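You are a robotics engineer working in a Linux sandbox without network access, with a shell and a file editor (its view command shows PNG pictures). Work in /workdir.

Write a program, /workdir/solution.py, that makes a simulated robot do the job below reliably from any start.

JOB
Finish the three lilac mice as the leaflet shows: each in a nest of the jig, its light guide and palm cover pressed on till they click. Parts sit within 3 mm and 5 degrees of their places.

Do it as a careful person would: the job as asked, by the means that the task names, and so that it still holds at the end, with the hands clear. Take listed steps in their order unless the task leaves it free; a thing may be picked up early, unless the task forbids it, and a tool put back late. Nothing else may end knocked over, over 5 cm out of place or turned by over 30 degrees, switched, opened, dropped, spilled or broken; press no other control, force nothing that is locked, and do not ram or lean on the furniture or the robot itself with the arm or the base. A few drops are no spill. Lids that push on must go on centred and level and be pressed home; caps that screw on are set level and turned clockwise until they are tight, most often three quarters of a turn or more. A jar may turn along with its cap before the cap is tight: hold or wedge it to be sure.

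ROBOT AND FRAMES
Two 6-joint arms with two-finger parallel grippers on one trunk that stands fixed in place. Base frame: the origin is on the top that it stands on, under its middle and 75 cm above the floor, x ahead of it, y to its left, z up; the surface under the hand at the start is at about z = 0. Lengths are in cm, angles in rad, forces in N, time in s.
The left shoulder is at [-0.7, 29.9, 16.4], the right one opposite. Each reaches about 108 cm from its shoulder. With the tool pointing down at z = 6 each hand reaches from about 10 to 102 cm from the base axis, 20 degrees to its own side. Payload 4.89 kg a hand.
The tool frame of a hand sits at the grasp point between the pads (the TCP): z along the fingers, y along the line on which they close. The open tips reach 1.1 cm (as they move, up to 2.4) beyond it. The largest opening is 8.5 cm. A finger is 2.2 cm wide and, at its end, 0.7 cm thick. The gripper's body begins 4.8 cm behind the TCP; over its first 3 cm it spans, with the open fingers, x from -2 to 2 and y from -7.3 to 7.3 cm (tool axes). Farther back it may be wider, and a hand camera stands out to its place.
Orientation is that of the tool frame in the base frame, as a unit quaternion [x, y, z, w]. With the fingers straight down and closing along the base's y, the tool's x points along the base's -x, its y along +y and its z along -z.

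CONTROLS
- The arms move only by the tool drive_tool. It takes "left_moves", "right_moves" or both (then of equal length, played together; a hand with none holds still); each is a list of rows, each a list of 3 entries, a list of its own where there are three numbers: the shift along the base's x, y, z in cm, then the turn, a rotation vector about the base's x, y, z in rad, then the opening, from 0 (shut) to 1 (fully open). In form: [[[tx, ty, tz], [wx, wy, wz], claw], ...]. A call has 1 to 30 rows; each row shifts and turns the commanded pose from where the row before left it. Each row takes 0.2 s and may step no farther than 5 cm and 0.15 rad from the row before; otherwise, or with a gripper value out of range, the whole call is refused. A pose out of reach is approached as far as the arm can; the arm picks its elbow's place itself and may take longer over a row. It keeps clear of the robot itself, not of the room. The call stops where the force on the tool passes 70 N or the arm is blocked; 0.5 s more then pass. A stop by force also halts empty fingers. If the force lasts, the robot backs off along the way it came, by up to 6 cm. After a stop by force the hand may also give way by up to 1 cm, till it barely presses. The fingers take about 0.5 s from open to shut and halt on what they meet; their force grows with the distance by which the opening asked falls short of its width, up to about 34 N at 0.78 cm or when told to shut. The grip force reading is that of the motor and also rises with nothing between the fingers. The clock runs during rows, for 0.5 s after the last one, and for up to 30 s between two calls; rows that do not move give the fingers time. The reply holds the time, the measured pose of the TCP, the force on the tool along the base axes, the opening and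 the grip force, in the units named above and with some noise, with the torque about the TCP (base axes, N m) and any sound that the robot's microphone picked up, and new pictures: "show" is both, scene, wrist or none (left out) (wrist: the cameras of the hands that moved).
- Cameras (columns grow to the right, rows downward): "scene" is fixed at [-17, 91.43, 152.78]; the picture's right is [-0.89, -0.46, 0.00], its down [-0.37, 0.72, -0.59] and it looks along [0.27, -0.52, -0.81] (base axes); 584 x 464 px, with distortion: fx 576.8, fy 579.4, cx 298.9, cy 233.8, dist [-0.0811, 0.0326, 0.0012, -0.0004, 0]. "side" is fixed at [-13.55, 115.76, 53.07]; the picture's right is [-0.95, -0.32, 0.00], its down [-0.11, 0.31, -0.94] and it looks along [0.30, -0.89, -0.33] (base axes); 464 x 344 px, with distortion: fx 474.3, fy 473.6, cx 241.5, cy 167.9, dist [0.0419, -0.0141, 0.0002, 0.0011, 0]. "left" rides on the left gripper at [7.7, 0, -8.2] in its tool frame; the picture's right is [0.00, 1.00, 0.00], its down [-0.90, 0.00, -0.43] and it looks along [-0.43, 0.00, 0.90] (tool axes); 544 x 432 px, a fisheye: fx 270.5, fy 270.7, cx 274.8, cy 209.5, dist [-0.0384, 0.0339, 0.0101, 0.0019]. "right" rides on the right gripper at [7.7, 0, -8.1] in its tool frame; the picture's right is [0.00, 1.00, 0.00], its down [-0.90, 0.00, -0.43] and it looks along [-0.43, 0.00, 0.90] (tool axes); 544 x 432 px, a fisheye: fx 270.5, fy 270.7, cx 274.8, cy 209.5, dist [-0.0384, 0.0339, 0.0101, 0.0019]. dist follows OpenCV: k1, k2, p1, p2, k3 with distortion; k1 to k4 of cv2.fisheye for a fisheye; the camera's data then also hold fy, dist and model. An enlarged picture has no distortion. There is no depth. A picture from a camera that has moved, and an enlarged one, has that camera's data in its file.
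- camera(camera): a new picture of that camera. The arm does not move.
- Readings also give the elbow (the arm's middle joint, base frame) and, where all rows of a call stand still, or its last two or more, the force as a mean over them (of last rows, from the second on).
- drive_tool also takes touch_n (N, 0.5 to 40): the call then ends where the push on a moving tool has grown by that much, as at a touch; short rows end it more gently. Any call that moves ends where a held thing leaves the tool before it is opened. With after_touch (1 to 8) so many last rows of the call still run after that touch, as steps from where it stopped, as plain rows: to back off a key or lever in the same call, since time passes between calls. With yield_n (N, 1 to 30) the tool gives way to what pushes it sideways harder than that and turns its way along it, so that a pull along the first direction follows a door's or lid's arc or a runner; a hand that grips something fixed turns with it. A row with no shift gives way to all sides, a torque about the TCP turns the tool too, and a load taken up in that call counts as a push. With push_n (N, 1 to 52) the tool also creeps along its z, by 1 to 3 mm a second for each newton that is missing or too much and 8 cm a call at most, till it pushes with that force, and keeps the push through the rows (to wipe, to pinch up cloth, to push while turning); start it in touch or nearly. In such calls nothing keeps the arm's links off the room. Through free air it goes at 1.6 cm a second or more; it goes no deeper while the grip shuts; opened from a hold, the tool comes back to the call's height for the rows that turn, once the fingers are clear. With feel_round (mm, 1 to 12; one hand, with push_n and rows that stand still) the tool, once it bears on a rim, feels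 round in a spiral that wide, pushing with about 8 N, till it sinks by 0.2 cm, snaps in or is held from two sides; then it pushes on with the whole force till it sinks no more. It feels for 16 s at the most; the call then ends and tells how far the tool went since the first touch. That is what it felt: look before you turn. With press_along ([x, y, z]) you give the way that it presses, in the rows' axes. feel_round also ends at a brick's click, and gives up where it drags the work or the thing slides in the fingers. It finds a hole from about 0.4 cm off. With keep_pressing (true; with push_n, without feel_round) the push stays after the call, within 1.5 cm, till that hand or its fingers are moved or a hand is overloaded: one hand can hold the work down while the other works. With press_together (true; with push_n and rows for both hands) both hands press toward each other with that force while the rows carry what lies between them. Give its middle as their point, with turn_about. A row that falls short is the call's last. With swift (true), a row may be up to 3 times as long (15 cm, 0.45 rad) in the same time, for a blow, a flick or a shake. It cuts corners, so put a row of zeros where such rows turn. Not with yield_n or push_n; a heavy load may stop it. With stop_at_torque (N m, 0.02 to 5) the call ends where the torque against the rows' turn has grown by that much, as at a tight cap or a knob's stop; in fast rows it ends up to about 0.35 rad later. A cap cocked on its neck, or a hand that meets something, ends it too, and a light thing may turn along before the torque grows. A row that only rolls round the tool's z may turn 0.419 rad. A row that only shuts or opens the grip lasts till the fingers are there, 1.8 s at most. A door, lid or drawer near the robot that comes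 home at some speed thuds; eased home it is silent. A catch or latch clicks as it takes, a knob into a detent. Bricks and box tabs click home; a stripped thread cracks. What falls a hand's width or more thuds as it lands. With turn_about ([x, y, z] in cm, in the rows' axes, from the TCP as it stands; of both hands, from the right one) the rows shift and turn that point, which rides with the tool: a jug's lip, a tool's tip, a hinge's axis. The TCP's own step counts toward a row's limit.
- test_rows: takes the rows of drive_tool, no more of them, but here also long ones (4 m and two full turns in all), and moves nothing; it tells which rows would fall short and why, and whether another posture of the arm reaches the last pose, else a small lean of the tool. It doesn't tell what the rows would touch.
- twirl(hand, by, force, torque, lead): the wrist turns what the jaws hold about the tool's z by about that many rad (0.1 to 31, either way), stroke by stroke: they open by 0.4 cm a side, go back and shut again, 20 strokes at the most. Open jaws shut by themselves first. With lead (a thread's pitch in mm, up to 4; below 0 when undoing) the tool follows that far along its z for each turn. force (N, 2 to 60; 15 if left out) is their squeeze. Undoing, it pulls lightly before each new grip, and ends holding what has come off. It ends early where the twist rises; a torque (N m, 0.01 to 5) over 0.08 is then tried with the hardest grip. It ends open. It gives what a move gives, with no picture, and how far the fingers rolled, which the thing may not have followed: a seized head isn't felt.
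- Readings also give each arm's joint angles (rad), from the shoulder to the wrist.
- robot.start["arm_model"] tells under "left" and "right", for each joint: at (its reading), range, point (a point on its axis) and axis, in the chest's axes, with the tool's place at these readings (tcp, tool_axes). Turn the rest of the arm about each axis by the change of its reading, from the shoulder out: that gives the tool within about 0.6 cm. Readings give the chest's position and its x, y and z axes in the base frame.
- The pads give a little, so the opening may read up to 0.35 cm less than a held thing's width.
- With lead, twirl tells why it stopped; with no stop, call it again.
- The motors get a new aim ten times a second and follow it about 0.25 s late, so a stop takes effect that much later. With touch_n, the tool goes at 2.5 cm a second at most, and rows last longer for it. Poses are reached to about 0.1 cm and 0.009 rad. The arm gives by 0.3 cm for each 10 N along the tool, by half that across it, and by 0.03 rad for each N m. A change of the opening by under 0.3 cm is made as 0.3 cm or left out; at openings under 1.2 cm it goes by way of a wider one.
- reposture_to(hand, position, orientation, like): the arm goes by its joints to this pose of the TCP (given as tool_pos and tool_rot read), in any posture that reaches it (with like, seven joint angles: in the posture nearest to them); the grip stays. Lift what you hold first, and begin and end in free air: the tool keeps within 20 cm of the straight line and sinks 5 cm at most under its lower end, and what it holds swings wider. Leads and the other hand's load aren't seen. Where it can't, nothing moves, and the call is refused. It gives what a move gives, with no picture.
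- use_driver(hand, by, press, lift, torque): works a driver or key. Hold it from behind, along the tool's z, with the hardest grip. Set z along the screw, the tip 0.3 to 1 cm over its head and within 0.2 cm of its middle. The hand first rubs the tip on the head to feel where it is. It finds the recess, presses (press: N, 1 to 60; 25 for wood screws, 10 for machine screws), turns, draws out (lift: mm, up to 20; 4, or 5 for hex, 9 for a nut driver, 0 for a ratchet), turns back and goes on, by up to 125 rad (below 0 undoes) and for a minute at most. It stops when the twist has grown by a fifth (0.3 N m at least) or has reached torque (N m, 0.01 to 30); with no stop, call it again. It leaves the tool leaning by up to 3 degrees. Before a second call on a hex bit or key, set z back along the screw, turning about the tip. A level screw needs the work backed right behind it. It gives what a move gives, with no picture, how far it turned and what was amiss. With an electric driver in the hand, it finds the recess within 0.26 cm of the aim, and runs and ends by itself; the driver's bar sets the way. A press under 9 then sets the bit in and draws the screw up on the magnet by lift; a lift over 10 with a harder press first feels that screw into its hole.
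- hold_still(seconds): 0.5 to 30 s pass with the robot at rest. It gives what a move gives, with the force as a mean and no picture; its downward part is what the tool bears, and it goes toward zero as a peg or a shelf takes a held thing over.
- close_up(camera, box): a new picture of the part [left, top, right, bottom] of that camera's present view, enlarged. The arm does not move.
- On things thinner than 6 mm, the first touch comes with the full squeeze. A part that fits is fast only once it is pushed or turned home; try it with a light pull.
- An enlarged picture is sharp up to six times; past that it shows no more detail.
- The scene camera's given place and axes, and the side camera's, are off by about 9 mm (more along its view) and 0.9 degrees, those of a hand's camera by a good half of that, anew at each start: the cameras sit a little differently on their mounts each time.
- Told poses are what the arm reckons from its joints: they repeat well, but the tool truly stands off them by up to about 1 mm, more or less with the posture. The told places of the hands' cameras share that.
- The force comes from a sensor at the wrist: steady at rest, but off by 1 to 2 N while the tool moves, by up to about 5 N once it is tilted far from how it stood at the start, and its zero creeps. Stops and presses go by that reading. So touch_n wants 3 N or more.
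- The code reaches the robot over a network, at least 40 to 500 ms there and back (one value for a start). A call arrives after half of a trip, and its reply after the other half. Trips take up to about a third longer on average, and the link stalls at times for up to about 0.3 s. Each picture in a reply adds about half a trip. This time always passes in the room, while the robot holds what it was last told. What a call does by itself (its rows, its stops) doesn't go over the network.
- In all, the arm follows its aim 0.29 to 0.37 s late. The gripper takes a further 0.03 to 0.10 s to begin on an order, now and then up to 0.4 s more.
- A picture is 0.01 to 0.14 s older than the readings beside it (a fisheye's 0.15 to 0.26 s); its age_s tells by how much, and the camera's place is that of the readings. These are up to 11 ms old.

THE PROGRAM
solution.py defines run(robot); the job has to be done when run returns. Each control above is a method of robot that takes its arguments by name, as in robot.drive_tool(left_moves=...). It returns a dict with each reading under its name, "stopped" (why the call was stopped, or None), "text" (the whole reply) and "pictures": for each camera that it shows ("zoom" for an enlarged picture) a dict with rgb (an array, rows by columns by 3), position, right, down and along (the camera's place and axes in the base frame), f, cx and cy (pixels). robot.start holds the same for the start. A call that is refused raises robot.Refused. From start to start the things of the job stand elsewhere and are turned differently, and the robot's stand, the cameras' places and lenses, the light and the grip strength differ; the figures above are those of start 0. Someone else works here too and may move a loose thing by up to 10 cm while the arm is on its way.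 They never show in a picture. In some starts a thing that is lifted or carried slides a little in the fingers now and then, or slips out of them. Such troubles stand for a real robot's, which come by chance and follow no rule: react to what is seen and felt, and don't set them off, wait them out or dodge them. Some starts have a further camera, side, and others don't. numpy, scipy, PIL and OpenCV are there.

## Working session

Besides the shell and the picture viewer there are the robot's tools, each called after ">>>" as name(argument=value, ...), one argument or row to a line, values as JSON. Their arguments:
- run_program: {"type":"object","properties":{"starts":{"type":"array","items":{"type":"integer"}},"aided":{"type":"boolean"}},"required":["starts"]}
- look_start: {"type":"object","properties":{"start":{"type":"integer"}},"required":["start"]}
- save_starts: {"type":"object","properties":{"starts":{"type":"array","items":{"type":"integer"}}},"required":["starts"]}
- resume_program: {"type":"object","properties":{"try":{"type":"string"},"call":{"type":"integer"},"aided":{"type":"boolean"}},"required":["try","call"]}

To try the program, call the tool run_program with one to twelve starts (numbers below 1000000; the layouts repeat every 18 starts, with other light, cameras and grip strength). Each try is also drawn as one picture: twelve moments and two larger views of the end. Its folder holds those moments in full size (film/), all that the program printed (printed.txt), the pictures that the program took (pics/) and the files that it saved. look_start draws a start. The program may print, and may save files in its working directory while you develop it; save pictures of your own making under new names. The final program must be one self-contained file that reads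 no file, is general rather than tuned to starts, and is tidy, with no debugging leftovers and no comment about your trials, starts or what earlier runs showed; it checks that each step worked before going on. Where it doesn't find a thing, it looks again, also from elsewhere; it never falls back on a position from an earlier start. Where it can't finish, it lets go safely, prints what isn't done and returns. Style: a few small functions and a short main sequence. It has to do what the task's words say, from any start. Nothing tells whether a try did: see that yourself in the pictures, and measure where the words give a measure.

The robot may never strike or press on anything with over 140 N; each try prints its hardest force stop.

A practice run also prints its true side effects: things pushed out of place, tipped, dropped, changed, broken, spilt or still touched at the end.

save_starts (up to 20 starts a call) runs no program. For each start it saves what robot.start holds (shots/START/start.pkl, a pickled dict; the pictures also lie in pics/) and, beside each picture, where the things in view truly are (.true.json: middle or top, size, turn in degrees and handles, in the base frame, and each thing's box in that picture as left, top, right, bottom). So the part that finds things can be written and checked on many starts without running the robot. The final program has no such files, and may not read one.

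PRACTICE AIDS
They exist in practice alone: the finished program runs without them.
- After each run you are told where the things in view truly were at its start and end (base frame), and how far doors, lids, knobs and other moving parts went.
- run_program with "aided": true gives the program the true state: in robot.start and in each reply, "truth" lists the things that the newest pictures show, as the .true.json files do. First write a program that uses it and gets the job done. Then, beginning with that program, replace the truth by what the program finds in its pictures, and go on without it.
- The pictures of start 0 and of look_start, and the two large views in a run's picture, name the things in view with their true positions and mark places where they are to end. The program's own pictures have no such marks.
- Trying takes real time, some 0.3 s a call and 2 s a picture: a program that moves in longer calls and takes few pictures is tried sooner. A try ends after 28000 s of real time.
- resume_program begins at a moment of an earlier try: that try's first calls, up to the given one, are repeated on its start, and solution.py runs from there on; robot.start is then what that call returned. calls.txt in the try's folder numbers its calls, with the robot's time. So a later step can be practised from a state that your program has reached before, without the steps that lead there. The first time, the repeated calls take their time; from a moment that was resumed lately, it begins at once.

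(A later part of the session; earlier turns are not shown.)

```bash
cd /workdir; ls; wc -l core.py arm.py steps.py; cat core.py
```

```text
__pycache__
arm.py
cal0.py
calt.py
cfit.py
core.py
core_v1.py
dev.py
devrun.py
exp1.py
exp2.py
exp3.py
exp4.py
first.pkl
gfit.py
hold.py
inject.py
keep
laid.py
lays.py
lg.sh
main.py
mfit.py
mice.pkl
mont.py
off.py
ortho.py
pics
plain.py
pts.sh
reach.py
res.py
runs
sh2.py
shots
show.py
solution.py
spy.py
start0
steps.py
steps_v1.py
t.py
t10.py
t11.py
t12.py
t13.py
t14.py
t15.py
t16.py
t17.py
t18.py
t19.py
t2.py
t3.py
t4.py
t5.py
t6.py
t7.py
t8.py
t9.py
tray.pkl
v
vis.py
  359 core.py
  150 arm.py
  506 steps.py
 1015 total
"""Put three mice into the jig, then press a light guide and a palm cover onto each.

Lengths are in cm and angles in degrees. A pose is a 4x4 matrix in the base frame.
A mouse's frame lies on its foot, with x towards its rear; its parts' frames are parallel to it.
A hand's frame lies at the TCP, with z away from the fingertips and the camera on the -x side.
"""
from contextlib import suppress
from types import SimpleNamespace

import cv2
import numpy as np
from numpy.linalg import inv, norm
from scipy.ndimage import gaussian_filter1d
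from scipy.spatial.transform import Rotation


# ---------------------------------------------------------------- poses

def rigid(position, rotation):
    pose = np.eye(4)
    pose[:3, :3], pose[:3, 3] = rotation.as_matrix(), position
    return pose


def frame(x=0, y=0, z=0, yaw=0, pitch=0, roll=0):
    return rigid([x, y, z], Rotation.from_euler("ZYX", [yaw, pitch, roll], degrees=True))


def numbers(pose):
    return np.r_[pose[:3, 3], Rotation.from_matrix(pose[:3, :3]).as_euler("ZYX", degrees=True)]


def place(pose, points):
    return np.asarray(points, float) @ pose[:3, :3].T + pose[:3, 3]


def turned(pose, yaw):
    """A pose turned on the spot, about the vertical."""
    return rigid(pose[:3, 3], Rotation.from_matrix((frame(yaw=yaw) @ pose)[:3, :3]))


def near(pose, other, distance, angle=180):
    gap = inv(other) @ pose
    return norm(gap[:3, 3]) < distance and np.degrees(Rotation.from_matrix(gap[:3, :3]).magnitude()) <= angle


# ---------------------------------------------------------------- what the things look like

def trace(points, step=0.25):
    """Cut a line into short segments. Seen from above, the stronger side of an edge is on its left."""
    points = np.asarray(points, float)
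    cuts = [np.linspace(a, b, 1 + max(1, round(norm((b - a) / step)))) for a, b in zip(points, points[1:])]
    return np.concatenate([np.stack([cut[:-1], cut[1:]], 1) for cut in cuts])


def mirrored(*lines):
    segments = np.concatenate([trace(line) for line in lines])
    return np.concatenate([segments, segments[:, ::-1] * [1, -1, 1]])


def arch(x, half_width, top, bottom, power=0.8):
    angle = np.linspace(0, np.pi, 25)
    across, up = np.sign(np.cos(angle)) * np.abs(np.cos(angle)) ** power, np.abs(np.sin(angle)) ** power
    return np.c_[np.full(25, x), half_width * across, bottom + (top - bottom) * up]


def outline(view, pose, cloud, step=0.2):
    """The silhouette of a convex shell, without the chords that span its openings."""
    corners = cloud[cv2.convexHull(np.float32(view.project(place(pose, cloud))), clockwise=True, returnPoints=False)[:, 0]]
    return np.concatenate([trace(pair, step) for pair in zip(corners, np.roll(corners, -1, 0)) if norm(pair[0] - pair[1]) < 1.6])


def patch(xs, ys, z):
    return np.array([(x, y, z) for x in xs for y in ys], float)


def block(x0, x1, y0, y1, z):
    return patch(np.linspace(x0, x1, 2 + int((x1 - x0) / .3)), np.linspace(y0, y1, 2 + int((y1 - y0) / .3)), z)


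NEST_YS = (-10, 0, 10)
JIG_MARKS = np.concatenate([trace(np.array([(-4, -.39, 0), (-1.6, -.39, 0), (-1.6, .39, 0), (-4, .39, 0), (-4, -.39, 0)])[::-1]
                                  + (0, y, 0)) for y in NEST_YS])
STRIP_XS = [-5.3, -4.5, -3.5, -2.5, -1.5, -0.5, 0.1]
MOUSE_LIGHT = mirrored(
    np.c_[STRIP_XS, [.46, .49, .52, .53, .54, .52, .49], [2.27, 2.54, 2.86, 3.12, 3.37, 3.61, 3.71]],
    np.c_[np.full(6, .27), [.6, 1.25, 2, 2.5, 2.85, 3.05], [3.75, 3.82, 3.74, 3.58, 3.40, 3.20]],
    [(2.645 + .178 * np.cos(a), .946 + .178 * np.sin(a), 3.09) for a in np.linspace(0, 2 * np.pi, 9)])
MOUSE_TINT = mirrored(
    np.c_[STRIP_XS, [1.07, 1.12, 1.16, 1.19, 1.19, 1.17, 1.16], [2.34, 2.61, 2.91, 3.18, 3.43, 3.65, 3.77]],
    [(-5.385, .35, 2.28), (-5.385, 1.05, 2.28)])
COVER_SHELL = np.concatenate([arch(*section) for section in [
    (-2.46, 3.28, 1.55, -.83), (-1.5, 3.30, 1.53, -.97), (-.5, 3.24, 1.33, -1.13), (.4, 2.94, .93, -1.27),
    (1.2, 2.48, .42, -1.39), (1.8, 1.88, -.15, -1.48), (2.2, 1.28, -.68, -1.54), (2.46, .5, -1.21, -1.55)]])
COVER_RIM = trace(arch(-2.46, 3.13, 1.40, -.83)[5:-5])
COVER_LOGO = mirrored([(-.33, -.29, 1.28), (-.73, -.02, 1.40)])
GUIDE_BAND = np.concatenate([arch(x, 3.25, 1.15, -1.15) for x in (-.2, .2)])
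GUIDE_UNDERSIDE = mirrored(arch(0, 2.97, .41, -1.15, 1)[:12])
GUIDE_BODY = np.concatenate([GUIDE_BAND, GUIDE_UNDERSIDE.mean(1), [(0, -.3, -.05), (0, .3, -.05)]])
MOUSE_TOP = np.concatenate([np.minimum(COVER_SHELL + (3.88, 0, 2.43), (9, 9, 1.2))] + [
    arch(x, np.interp(x, [-6.3, -5, 1.3, 1.4, 4.7, 5.5], [1.5, 3.2, 3.3, 2.4, 2, 1]),
         np.interp(x, [-6.3, -5.3, -3.5, 0, 1.3, 1.4, 3.5, 5.5], [1.9, 2.9, 3.7, 4.3, 4.3, 3.1, 3.1, 1.6]), 1.2, .5)
    for x in np.arange(-6.3, 5.5, .3)])
NEST_TOP = np.concatenate([MOUSE_TOP + (.65, 0, 0), block(-6.5, -5.5, -1.2, 1.2, .8), block(6.7, 7.7, -1.2, 1.2, .8),
                           block(-4.5, -3.2, -3.9, 3.9, .8), block(3.1, 4.4, -4.1, 4.1, .8)])
FIXTURES = np.concatenate([block(-9.5, 9.5, -16, 16, 0), block(-12.3, 12.3, -39.4, -18.3, -.6)]
                          + [block(x - .6, x + .6, -27.5, -20.1, .7) for x in (-8.2, 0, 8.2)]
                          + [NEST_TOP + (0, y, 0) for y in NEST_YS])


def jig_edges(view, pose):
    return [("light", JIG_MARKS)]


def mouse_edges(view, pose):
    return [("light", MOUSE_LIGHT), ("tint", MOUSE_TINT)]


def guide_edges(view, pose):
    eye, (starts, ends) = place(inv(pose), view.pose[:3, 3]), GUIDE_UNDERSIDE.swapaxes(0, 1)
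    side = 1 if eye[0] > 0 else -1
    rim = np.where(np.cross(ends - starts, eye - starts)[:, 0] > 0, -.2, .2)
    underside = GUIDE_UNDERSIDE[:, ::-side] + rim[:, None, None] * [side, 0, 0]
    return [("pink", outline(view, pose, GUIDE_BAND, (.04, .3, .3)))] + [("pink", underside)] * int(abs(eye[0]) > 0.2)


def shell_edges(view, pose):
    return [("tint", outline(view, pose, COVER_SHELL))]


def cover_edges(view, pose):
    seen_from_front = place(inv(pose), view.pose[:3, 3])[0] < -4
    return shell_edges(view, pose) + [("light", COVER_LOGO)] + [("tint", COVER_RIM)] * int(seen_from_front)


# ---------------------------------------------------------------- pictures

def project(lens, camera, points):
    x, y, z = np.moveaxis(place(inv(camera), points), -1, 0)
    if lens.get("model") == "fisheye":
        angle = np.arctan2(np.hypot(x, y), z)
        gain = angle * np.polyval([*lens["dist"][::-1], 1], angle ** 2) / (np.hypot(x, y) + 1e-9)
    else:
        gain = 1 / np.maximum(z, 1e-3)
    return np.stack([lens["cx"] + lens["f"] * gain * x, lens["cy"] + lens.get("fy", lens["f"]) * gain * y], -1)


def camera_axes(picture):
    return Rotation.from_matrix(np.transpose([picture[key] for key in ("right", "down", "along")]))


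class View:
    def __init__(self, picture, pose, balance):
        self.lens, self.pose = picture, pose
        self.rgb = cv2.GaussianBlur(np.float32(picture["rgb"] * balance), (0, 0), 0.8)
        red, green, blue = cv2.split(self.rgb)
        tint = (red + blue) / 2 - green
        pink = tint - np.clip(1.5 * (blue - red), 0, tint.clip(0))
        self.planes = {"light": (red + green + blue) / 3, "tint": tint, "pink": pink}

    def project(self, points, shift=np.eye(4)):
        return project(self.lens, self.pose @ shift, points)

    def gap(self, pose, other):
        """How far apart two poses appear, in cm across the line of sight."""
        ray, other_ray = pose[:3, 3] - self.pose[:3, 3], other[:3, 3] - self.pose[:3, 3]
        return norm(np.cross(ray, other_ray)) / norm(ray)

    def blank_out(self, points):
        cv2.fillConvexPoly(self.rgb, cv2.convexHull(np.int32(self.project(points).round())), (0, 255, 0))


def sample(image, pixels):
    return cv2.remap(image, np.float32(pixels), None, cv2.INTER_LINEAR, borderValue=(np.nan,) * 4)


def find_edges(view, shift, plane, segments, reach):
    """For each segment: the pixel of the best edge across it, and its normal in cm a pixel (NaN if there is none)."""
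    ends = view.project(segments, shift)
    middle, along = ends.mean(1), ends[:, 1] - ends[:, 0]
    normal = along[:, ::-1] * [1, -1] / (norm(along, axis=1, keepdims=True) + 1e-9)
    scale = view.lens["f"] / norm(segments.mean(1) - view.pose[:3, 3], axis=1)
    half = int(reach * np.median(scale)) + 2
    steps = np.arange(-half - 5, half + 6)
    profile = sample(view.planes[plane], middle[:, None] + steps[:, None] * normal[:, None])
    slope = np.nan_to_num(gaussian_filter1d(profile, 1.2, order=1))[:, 5:-5]
    peak = 1 + np.argmax(slope[:, 1:-1] * (1 - 0.5 * (steps[6:-6] / half) ** 2), axis=1)
    before, top, after = np.take_along_axis(slope, peak[:, None] + [-1, 0, 1], 1).T
    offset = peak - half + np.clip((after - before) / np.maximum(2 * (2 * top - before - after), 1e-6), -1, 1)
    scale[top < max(1.0, 0.25 * np.median(top))] = np.nan
    return middle + offset[:, None] * normal, normal / scale[:, None]


def fit(views, edges, pose, slack, start=(), reach=0.8):
    """Shift a pose (six slacks), and the camera's mount (six more), till the model's edges lie on the pictures' edges."""
    slack, state = (np.r_[values, np.zeros(12 - len(values))] for values in (slack, start))

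    def unpack(state):
        return pose @ frame(*(state * slack)[:6]), frame(*(state * slack)[6:])

    def errors(state):
        now, shift = unpack(state)
        return np.concatenate([((view.project(place(now, points), shift) - pixels) * normals).sum(1)
                               for view, points, pixels, normals in matches])

    free = np.flatnonzero(slack)
    for reach in np.geomspace(reach, 0.1, 7):
        now, shift = unpack(state)
        matches = [(view, segments.mean(1), *find_edges(view, shift, plane, place(now, segments), reach))
                   for view in views for plane, segments in edges(view, now)]
        error = errors(state)
        jacobian = np.nan_to_num([errors(state + 1e-3 * np.eye(12)[i]) - error for i in free]) * 1e3
        error, step = np.nan_to_num(error), np.zeros(len(free))
        for _ in range(4):
            weighted = jacobian / (0.07 ** 2 * (1 + ((error + step @ jacobian) / (0.3 * reach)) ** 2) ** 2)
            step = -np.linalg.solve(weighted @ jacobian.T + np.eye(len(free)), weighted @ error + state[free])
        state[free] += step
    now, shift = unpack(state)
    tolerance = max(0.04, 0.8 * norm(now[:3, 3] - views[0].pose[:3, 3]) / views[0].lens["f"])
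    return SimpleNamespace(pose=now, shift=shift, state=state, match=np.mean(np.abs(errors(state)) < tolerance))


def best_fit(views, edges, pose, slack):
    """Fit from scattered starting points, till one of them matches well."""
    best = fit(views, edges, pose, slack)
    for start in np.random.default_rng(0).uniform(-2, 2, (30, 6)):
        if best.match > 0.82:
            break
        other = fit(views, edges, pose, slack, start)
        if other.match > best.match + 0.05:
            best = other
    return best


CELL = 0.25


def colour_map(view, colour, grid, z):
    """Which cells of the level plane at a height show a colour."""
    red, green, blue = cv2.split(sample(view.rgb, view.project(np.dstack([grid, np.full(grid.shape[:2], z)]))))
    light, tint = (red + green + blue) / 3, (red + blue) / 2 - green
    rosy = (tint > 0.08 * light + 4) & (red > green)
    return {"lilac": rosy & (blue > 1.04 * red),
            "pink": cv2.dilate(np.uint8(rosy & (blue < 1.1 * red)), np.ones((2, 2))) > 0,
            "black": (light < 80) & (green < 1.3 * red + 8),
            "grey": (light > 50) & (np.ptp([red, green, blue], axis=0) < 0.45 * light),
            "mark": light < 0.72 * cv2.morphologyEx(np.nan_to_num(light), cv2.MORPH_CLOSE, np.ones((7, 7)))}[colour]


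def search(view, kind, centre, span):
    """The spots of the bench, round a point, at which a kind's coloured patches show."""
    grid = np.stack(np.meshgrid(*[np.arange(c - span, c + span, CELL) for c in centre[:2]], indexing="ij"), -1)
    maps = [colour_map(view, colour, grid, points[0, 2]) == shows for colour, shows, points in kind.patches]
    cells, found = np.argwhere(maps[0]), []
    for yaw in kind.yaws:
        offsets = [np.int32(np.round(place(frame(yaw=yaw), points)[:, :2] / CELL)) for _, _, points in kind.patches]
        at, score = cells - offsets[0][0], np.ones(len(cells))
        for layer, offset in zip(maps, offsets):
            index = np.clip(at[:, None] + offset, 0, len(grid) - 1)
            share = layer[index[..., 0], index[..., 1]].mean(1)
            at, score = at[share > 0.5], (score * share)[share > 0.5]
        found.append(np.c_[score, grid[0, 0] + at * CELL, np.full(len(at), yaw)][score > kind.score])
    found, poses = np.concatenate(found), []
    while len(found):
        best = found[found[:, 0].argmax()]
        around = norm(found[:, 1:3] - best[1:3], axis=1) < 4
        ties = found[around & (found[:, 0] > 0.97 * best[0]) & (np.abs(found[:, 3] - best[3]) < 25)].mean(0)
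        poses.append(frame(*ties[1:3], 0, ties[3]))
        found = found[~around]
    return poses


# ---------------------------------------------------------------- the kinds of things

def grip_at(x, z, tilt, reach, yaw):
    """The hand's pose that puts the middle of the fingertips at a point of a thing's middle plane."""
    return frame(x, 0, z, 0, tilt) @ frame(0, 0, reach, yaw)


def mouse_grips(yaw, *tilts):
    return [grip_at(max(1.3, 1.8 - 1.7 * lean), 0.95 + 0.45 * abs(lean), tilt, 1.75, yaw)
            for tilt, lean in zip(tilts, np.sin(np.radians(tilts)))]


def leaning(grips, angle):
    """The same grips with the hand leaning to either side, and a little higher."""
    return [frame(z=1.2, roll=roll) @ frame(z=-1) @ grip for grip in grips for roll in (angle, -angle)]


def band_spots(y, z, slope, *twists):
    """Places on both halves of a guide's band, with x along the band."""
    return [frame(0, y * side, z, 0, 90) @ frame(yaw=(90 - slope) * side + twist) for side in (1, -1) for twist in twists]


def cover_grips(*tilts):
    return [frame(pitch=9) @ grip_at(-1.2, -1.15 + 1.1 * abs(lean), tilt, 1.85, yaw)
            for tilt, lean in zip(tilts, np.sin(np.radians(tilts))) for yaw in (0, 180)]


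def wall_grips(*tilts):
    return [grip_at(-1.2, -.65, tilt, 1.3, yaw) for tilt in tilts for yaw in (0, 180)]


JIG = SimpleNamespace(
    name="jig", edges=jig_edges, rest=frame(z=1), radius=15, yaws=range(-20, 21, 2), score=0.6, nudges=[],
    patches=[("mark", True, patch([-2.8, -3.6, -2], NEST_YS, 1)), ("grey", True, patch([0, 3, 5], NEST_YS, 1)),
             ("grey", True, patch([-8.5, 8.5], range(-14, 15, 4), 1)), ("grey", False, patch([-11, 11], range(-14, 15, 4), 1))],
    lying=([1, 1, 1, 4, 0, 0], 0.4))
MOUSE = SimpleNamespace(
    name="mouse", edges=mouse_edges, rest=frame(), radius=8, yaws=range(0, 360, 8), score=0.4, nudges=[],
    patches=[("lilac", True, patch([-2, -.5, -1.2, -3, -4, -4.8], [-2.1, 2.1], 3)),
             ("black", True, patch([1.2, 2, 3, 4], [-1.8, 0, 1.8], 2.6)),
             ("lilac", False, patch([-4.5, -3.5, -2.5, -1.5, -.5], [-.5, .5], 3.1)),
             ("lilac", False, np.r_[patch([-5, -3, -1], [-4.2, 4.2], 2.3), patch([-7.3], [-2, 0, 2], 2.3)])],
    lying=([.6, .6, .5, 8, 5, 5], 0.58), in_hand=([.6, .3, .6, 3, 12, 5], 0.55), hovers=(5.5, 2.4),
    grips=[mouse_grips(0, 0, 10, -10), mouse_grips(0, 20, -20)],
    steep=[mouse_grips(180, 0, -20, 20, -30, -35) + mouse_grips(0, 30, 40),
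           leaning(mouse_grips(0, 0, 20, -20) + mouse_grips(180, 0, -20, 20), 10)],
    open=8.5, shut=0, width=(6, 6.9), supply=(5, 30), seat=frame(.65), play=(.4, 4), blot=MOUSE_TOP[MOUSE_TOP[:, 0] < 1])
GUIDE = SimpleNamespace(
    name="light guide", edges=guide_edges, rest=frame(z=1.6), radius=5, yaws=range(-90, 90, 6), score=0.7, nudges=[],
    patches=[("pink", True, patch([0], [0, -.8, .8, -1.6, 1.6, -2.2, 2.2], 2.3)),
             ("pink", False, np.r_[patch([-1.8, 1.8], [-2, 0, 2], 2.3), patch([0], [-4.2, 4.2], 2.3)]),
             ("lilac", False, patch([-1, 1], [-2, 0, 2], 2.3))],
    lying=([.5, 1.3, .3, 8, 1, 1], 0.6), in_hand=([.05, .6, .15, 1, 1, 4], 0.42), hovers=(2.4,),
    grips=[[grip_at(0, .72, 0, 2.4, yaw) for yaw in (90, -90)]], steep=[],
    open=1.6, shut=0, width=(.15, .6), supply=(8, -24), seat=frame(1.07, 0, 2.77), play=(.4, 10), button=(1.3, 0, 4.05),
    blot=GUIDE_BAND * (2.5, 1.05, 1.05))
FALLEN = SimpleNamespace(
    name="fallen light guide", edges=guide_edges, rest=frame(z=2.5), radius=5, yaws=range(0, 180, 8), score=0.65,
    nudges=[frame(0, 0, 0, yaw, pitch) @ frame(z=-.75) for yaw in (-30, 0, 30) for pitch in range(0, 360, 45)],
    patches=[("pink", True, patch([0], [0, -.5, .5, -1, 1, -1.5, 1.5, -2, 2], 2.5))],
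    lying=([1.5, 1, 1.5, 15, 15, 10], 0.5), in_hand=([.3, .4, .4, 6, 6, 5], 0.55),
    shoulders=band_spots(2.4, .1, 37, 0),
    spots=[spot for at in [(0, .7, 0), (.9, .65, 8), (1.7, .5, 18), (2.4, .1, 37), (2.9, -.5, 58), (3.3, -1.4, 70)]
           for spot in band_spots(*at, -20, 0, 20, 160, 180, 200)],
    open=2.1, shut=0, width=(.15, 1.7))
COVER = SimpleNamespace(
    name="palm cover", edges=cover_edges, rest=frame(z=1.6, pitch=-9), radius=5, yaws=range(0, 360, 15), score=0.7,
    nudges=[frame(pitch=9) @ frame(yaw=yaw, pitch=-9) for yaw in range(40, 360, 40)],
    patches=[("lilac", True, patch([0, -1.6, -.8, .8, 1.5], [0, -.6, .6], 2.2)),
             ("lilac", True, patch([-1.8, -.8, .2], [-2.4, 2.4], 1.8)),
             ("lilac", False, np.r_[patch([-3.4], [-2, 0, 2], 1.6), patch([-1.5, .5], [-4.1, 4.1], 1.6),
                                    patch([2.6], [-2.7, 2.7], 1.6), patch([3.4], [0], 1.6)])],
    lying=([.6, .6, .5, 10, 5, 5], 0.7), in_hand=([.5, .1, .5, 2, 12, 2], 0.5), hovers=(2.4,),
    grips=[cover_grips(0), cover_grips(10)], steep=[cover_grips(20, -15, 30, -30, 40)],
    open=7.5, shut=5.75, width=(5.6, 6.8), supply=(8, -33), seat=frame(3.88, 0, 2.43), play=(.4, 4), button=(3.5, 0, 3.95),
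    blot=COVER_SHELL * 1.05)
TIPPED = SimpleNamespace(
    name="tipped palm cover", edges=shell_edges, rest=frame(z=2), radius=5, yaws=range(0, 180, 15), score=0.8,
    nudges=[frame(0, 0, z, yaw, pitch) for yaw in range(0, 360, 45) for z, pitch in [(-.8, 156), (.7, -90), (1, -45), (1, 30)]],
    patches=[("lilac", True, patch([0, -.5, .5], [0, -.8, .8, -1.6, 1.6], 2.5))],
    lying=([.6, .6, .8, 10, 10, 8], 0.5), hovers=(), open=7.5, shut=5.75, width=(5.6, 6.8),
    ways=[(COVER.rest, None, []),
          (frame(z=1.2, pitch=156), grip_at(-.5, -.9, -88, 1.85, 0), [frame(0, 0, 2.8, yaw, 41) for yaw in (180, 225)]),
          (frame(z=2.5, pitch=-90), wall_grips(80)[0], [frame(0, 0, 2.2, yaw, -38) for yaw in (0, 45)])])
LEAFLET = SimpleNamespace(blot=patch(range(-13, 30, 6), range(-36, 37, 6), 1))
GUIDE.dropped, COVER.dropped, MOUSE.dropped = [FALLEN], [TIPPED], []
CLEARING = frame(11, 14, 0, -90)
```

```bash
cd /workdir; cat arm.py
```

```text
# ---------------------------------------------------------------- an arm

class Trouble(Exception):
    """A step did not work."""


class OutOfReach(Trouble):
    """Neither arm can take a thing in the way that was asked."""


LANE_X, CARRY_Z, HIGH_Z = 32, 10.5, 38
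WRIST_LENGTH, WRIST_OFFSET = 27, 13.3
STILL = [0, 0, 0]


class Arm:
    def __init__(self, robot, side):
        self.robot, self.side, self.sign = robot, side, 1 if side == "left" else -1
        self.base = np.add(robot.start["chest position"], robot.start["arm_model"][side]["point"][0])[:2]
        self.clicked = False
        self.read(robot.start)
        self.lens = robot.start["pictures"][side]
        self.eye = inv(self.pose) @ rigid(self.pose[:3, 3], camera_axes(self.lens))
        self.mount = inv(self.pose @ self.eye) @ rigid(self.lens["position"], camera_axes(self.lens))
        self.balance, self.claw, self.parked = np.ones(3), 1.0, False
        self.jig = self.put_back_at = None

    def read(self, reply):
        tool = rigid(reply[self.side + "_tool_pos"], Rotation.from_quat(reply[self.side + "_tool_rot"]))
        self.pose = tool @ frame(pitch=180)
        self.force, self.width, self.squeeze = (np.array(reply[self.side + key]) for key in ("_ft_force", "_width", "_grasp_force"))
        self.clicked |= "snap" in reply.get("text", "")
        return reply

    def heading(self, at):
        """The yaw at which the last joint is in the middle of its range."""
        x, y = place(frame(*at), [0, 0, WRIST_LENGTH])[:2] - self.base
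        return np.degrees(np.arctan2(y, x) + self.sign * np.arcsin(min(1, WRIST_OFFSET / np.hypot(x, y))))

    def unwound(self, pose):
        at = numbers(pose)
        at[3] -= 360 * round((at[3] - self.heading(at)) / 360)
        return at

    def route(self, start, goal):
        """Way points that keep long moves, and their turning, in the free lane between the robot and the leaflet."""
        start, goal = self.unwound(start), self.unwound(goal)
        if norm(goal[:2] - start[:2]) < 12 and abs(goal[3] - start[3]) < 45:
            return [goal]
        stops = [np.r_[x, at[1], max(at[2], CARRY_Z), at[3:]]
                 for at, x in ((start, start[0]), (start, LANE_X), (goal, LANE_X), (goal, goal[0]))]
        for at in stops[1:3]:
            at[3] = np.clip(at[3], self.heading(at) - 165, self.heading(at) + 165)
        return stops + [goal]

    def rows(self, stops, shift=3.5, turn=7.5):
        track = [self.unwound(self.pose)]
        for stop in stops:
            gap = np.abs(stop - track[-1])
            count = int(np.ceil(max(norm(gap[:3]) / shift, gap[3:].sum() / turn, 1)))
            track += list(np.linspace(track[-1], stop, count + 1)[1:])
        poses = [frame(*at) for at in track]
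        return [[(b - a)[:3, 3].tolist(), Rotation.from_matrix(b[:3, :3] @ a[:3, :3].T).as_rotvec().tolist(), self.claw]
                for a, b in zip(poses, poses[1:])]

    def reaches(self, *goals):
        stops = [stop for a, b in zip((self.pose,) + goals, goals) for stop in self.route(a, b)]
        for turn in (45, 90):
            rows = self.rows(stops, 100, turn)
            if len(rows) <= 30:
                break
        try:
            return "fall short" not in self.robot.test_rows(**{self.side + "_moves": rows})["text"]
        except self.robot.Refused:
            return False

    def drive(self, rows, **options):
        rows = rows + [[STILL, STILL, self.claw]] * 3
        for first in range(0, len(rows), 30):
            reply = self.read(self.robot.drive_tool(**{self.side + "_moves": rows[first:first + 30]}, **options))
            if reply["stopped"]:
                break
        return reply

    def follow(self, stops):
        reply = self.drive(self.rows(stops))
        if reply["stopped"] or not near(self.pose, frame(*stops[-1]), 1, 5):
            raise Trouble(f"the {self.side} arm did not arrive: {reply['stopped'] or 'out of reach'}")

    def move(self, goal):
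        self.follow(self.route(self.pose, goal))

    def settle(self, goal):
        for _ in range(3):
            self.move(goal)
            if near(self.pose, goal, 0.035):
                break

    def shift(self, by):
        return self.drive([[list(by), STILL, self.claw]])

    def touches(self, goal, force, step=0.3):
        """Go slowly to a pose; tell whether something was in the way."""
        return bool(self.drive(self.rows([self.unwound(goal)], step), touch_n=force)["stopped"])

    def grip(self, opening):
        self.claw = min(1.0, opening / 8.5)
        for _ in range(3):
            if not self.shift(STILL)["stopped"]:
                break

    def holds(self, kind):
        return self.squeeze > 1.5 and kind.width[0] < self.width < kind.width[1]

    def rise(self, height):
        at = self.unwound(self.pose)
        at[2] = max(at[2], height)
        self.follow([at])

    def swing(self, angles):
        return [np.r_[self.base + 40 * np.array([np.cos(a), self.sign * np.sin(a)]), HIGH_Z, self.sign * np.degrees(a) / 2, 0, 0]
                for a in np.radians(angles)]

    def park(self):
        """Swing the arm round to its own side, where the other one has the whole table."""
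        if not self.parked:
            self.rise(HIGH_Z)
            self.move(frame(*self.swing([0])[0]))
            self.follow(self.swing([40, 80, 120]))
            self.parked = True

    def unpark(self):
        if self.parked:
            self.follow(self.swing([80, 40, 0]))
            self.parked = False

    def look(self, centre=None, radius=None):
        """The whole picture of the hand's camera, or a close-up of what lies round a point."""
        if centre is None:
            picture = self.robot.camera(camera=self.side)["pictures"][self.side]
        else:
            camera = self.pose @ self.eye @ self.mount
            pixel = project(self.lens, camera, centre)
            half = max(46, self.lens["f"] * np.arctan2(radius, norm(centre - camera[:3, 3])))
            size = np.array(self.lens["rgb"].shape[1::-1]) - 1
            box = np.r_[np.clip(pixel - half, 0, size - 92), np.clip(pixel + half, 92, size)]
            picture = self.robot.close_up(camera=self.side, box=[int(edge) for edge in box])["pictures"]["zoom"]
        return View(picture, rigid(self.pose[:3, 3], camera_axes(picture)) @ self.mount, self.balance)
```

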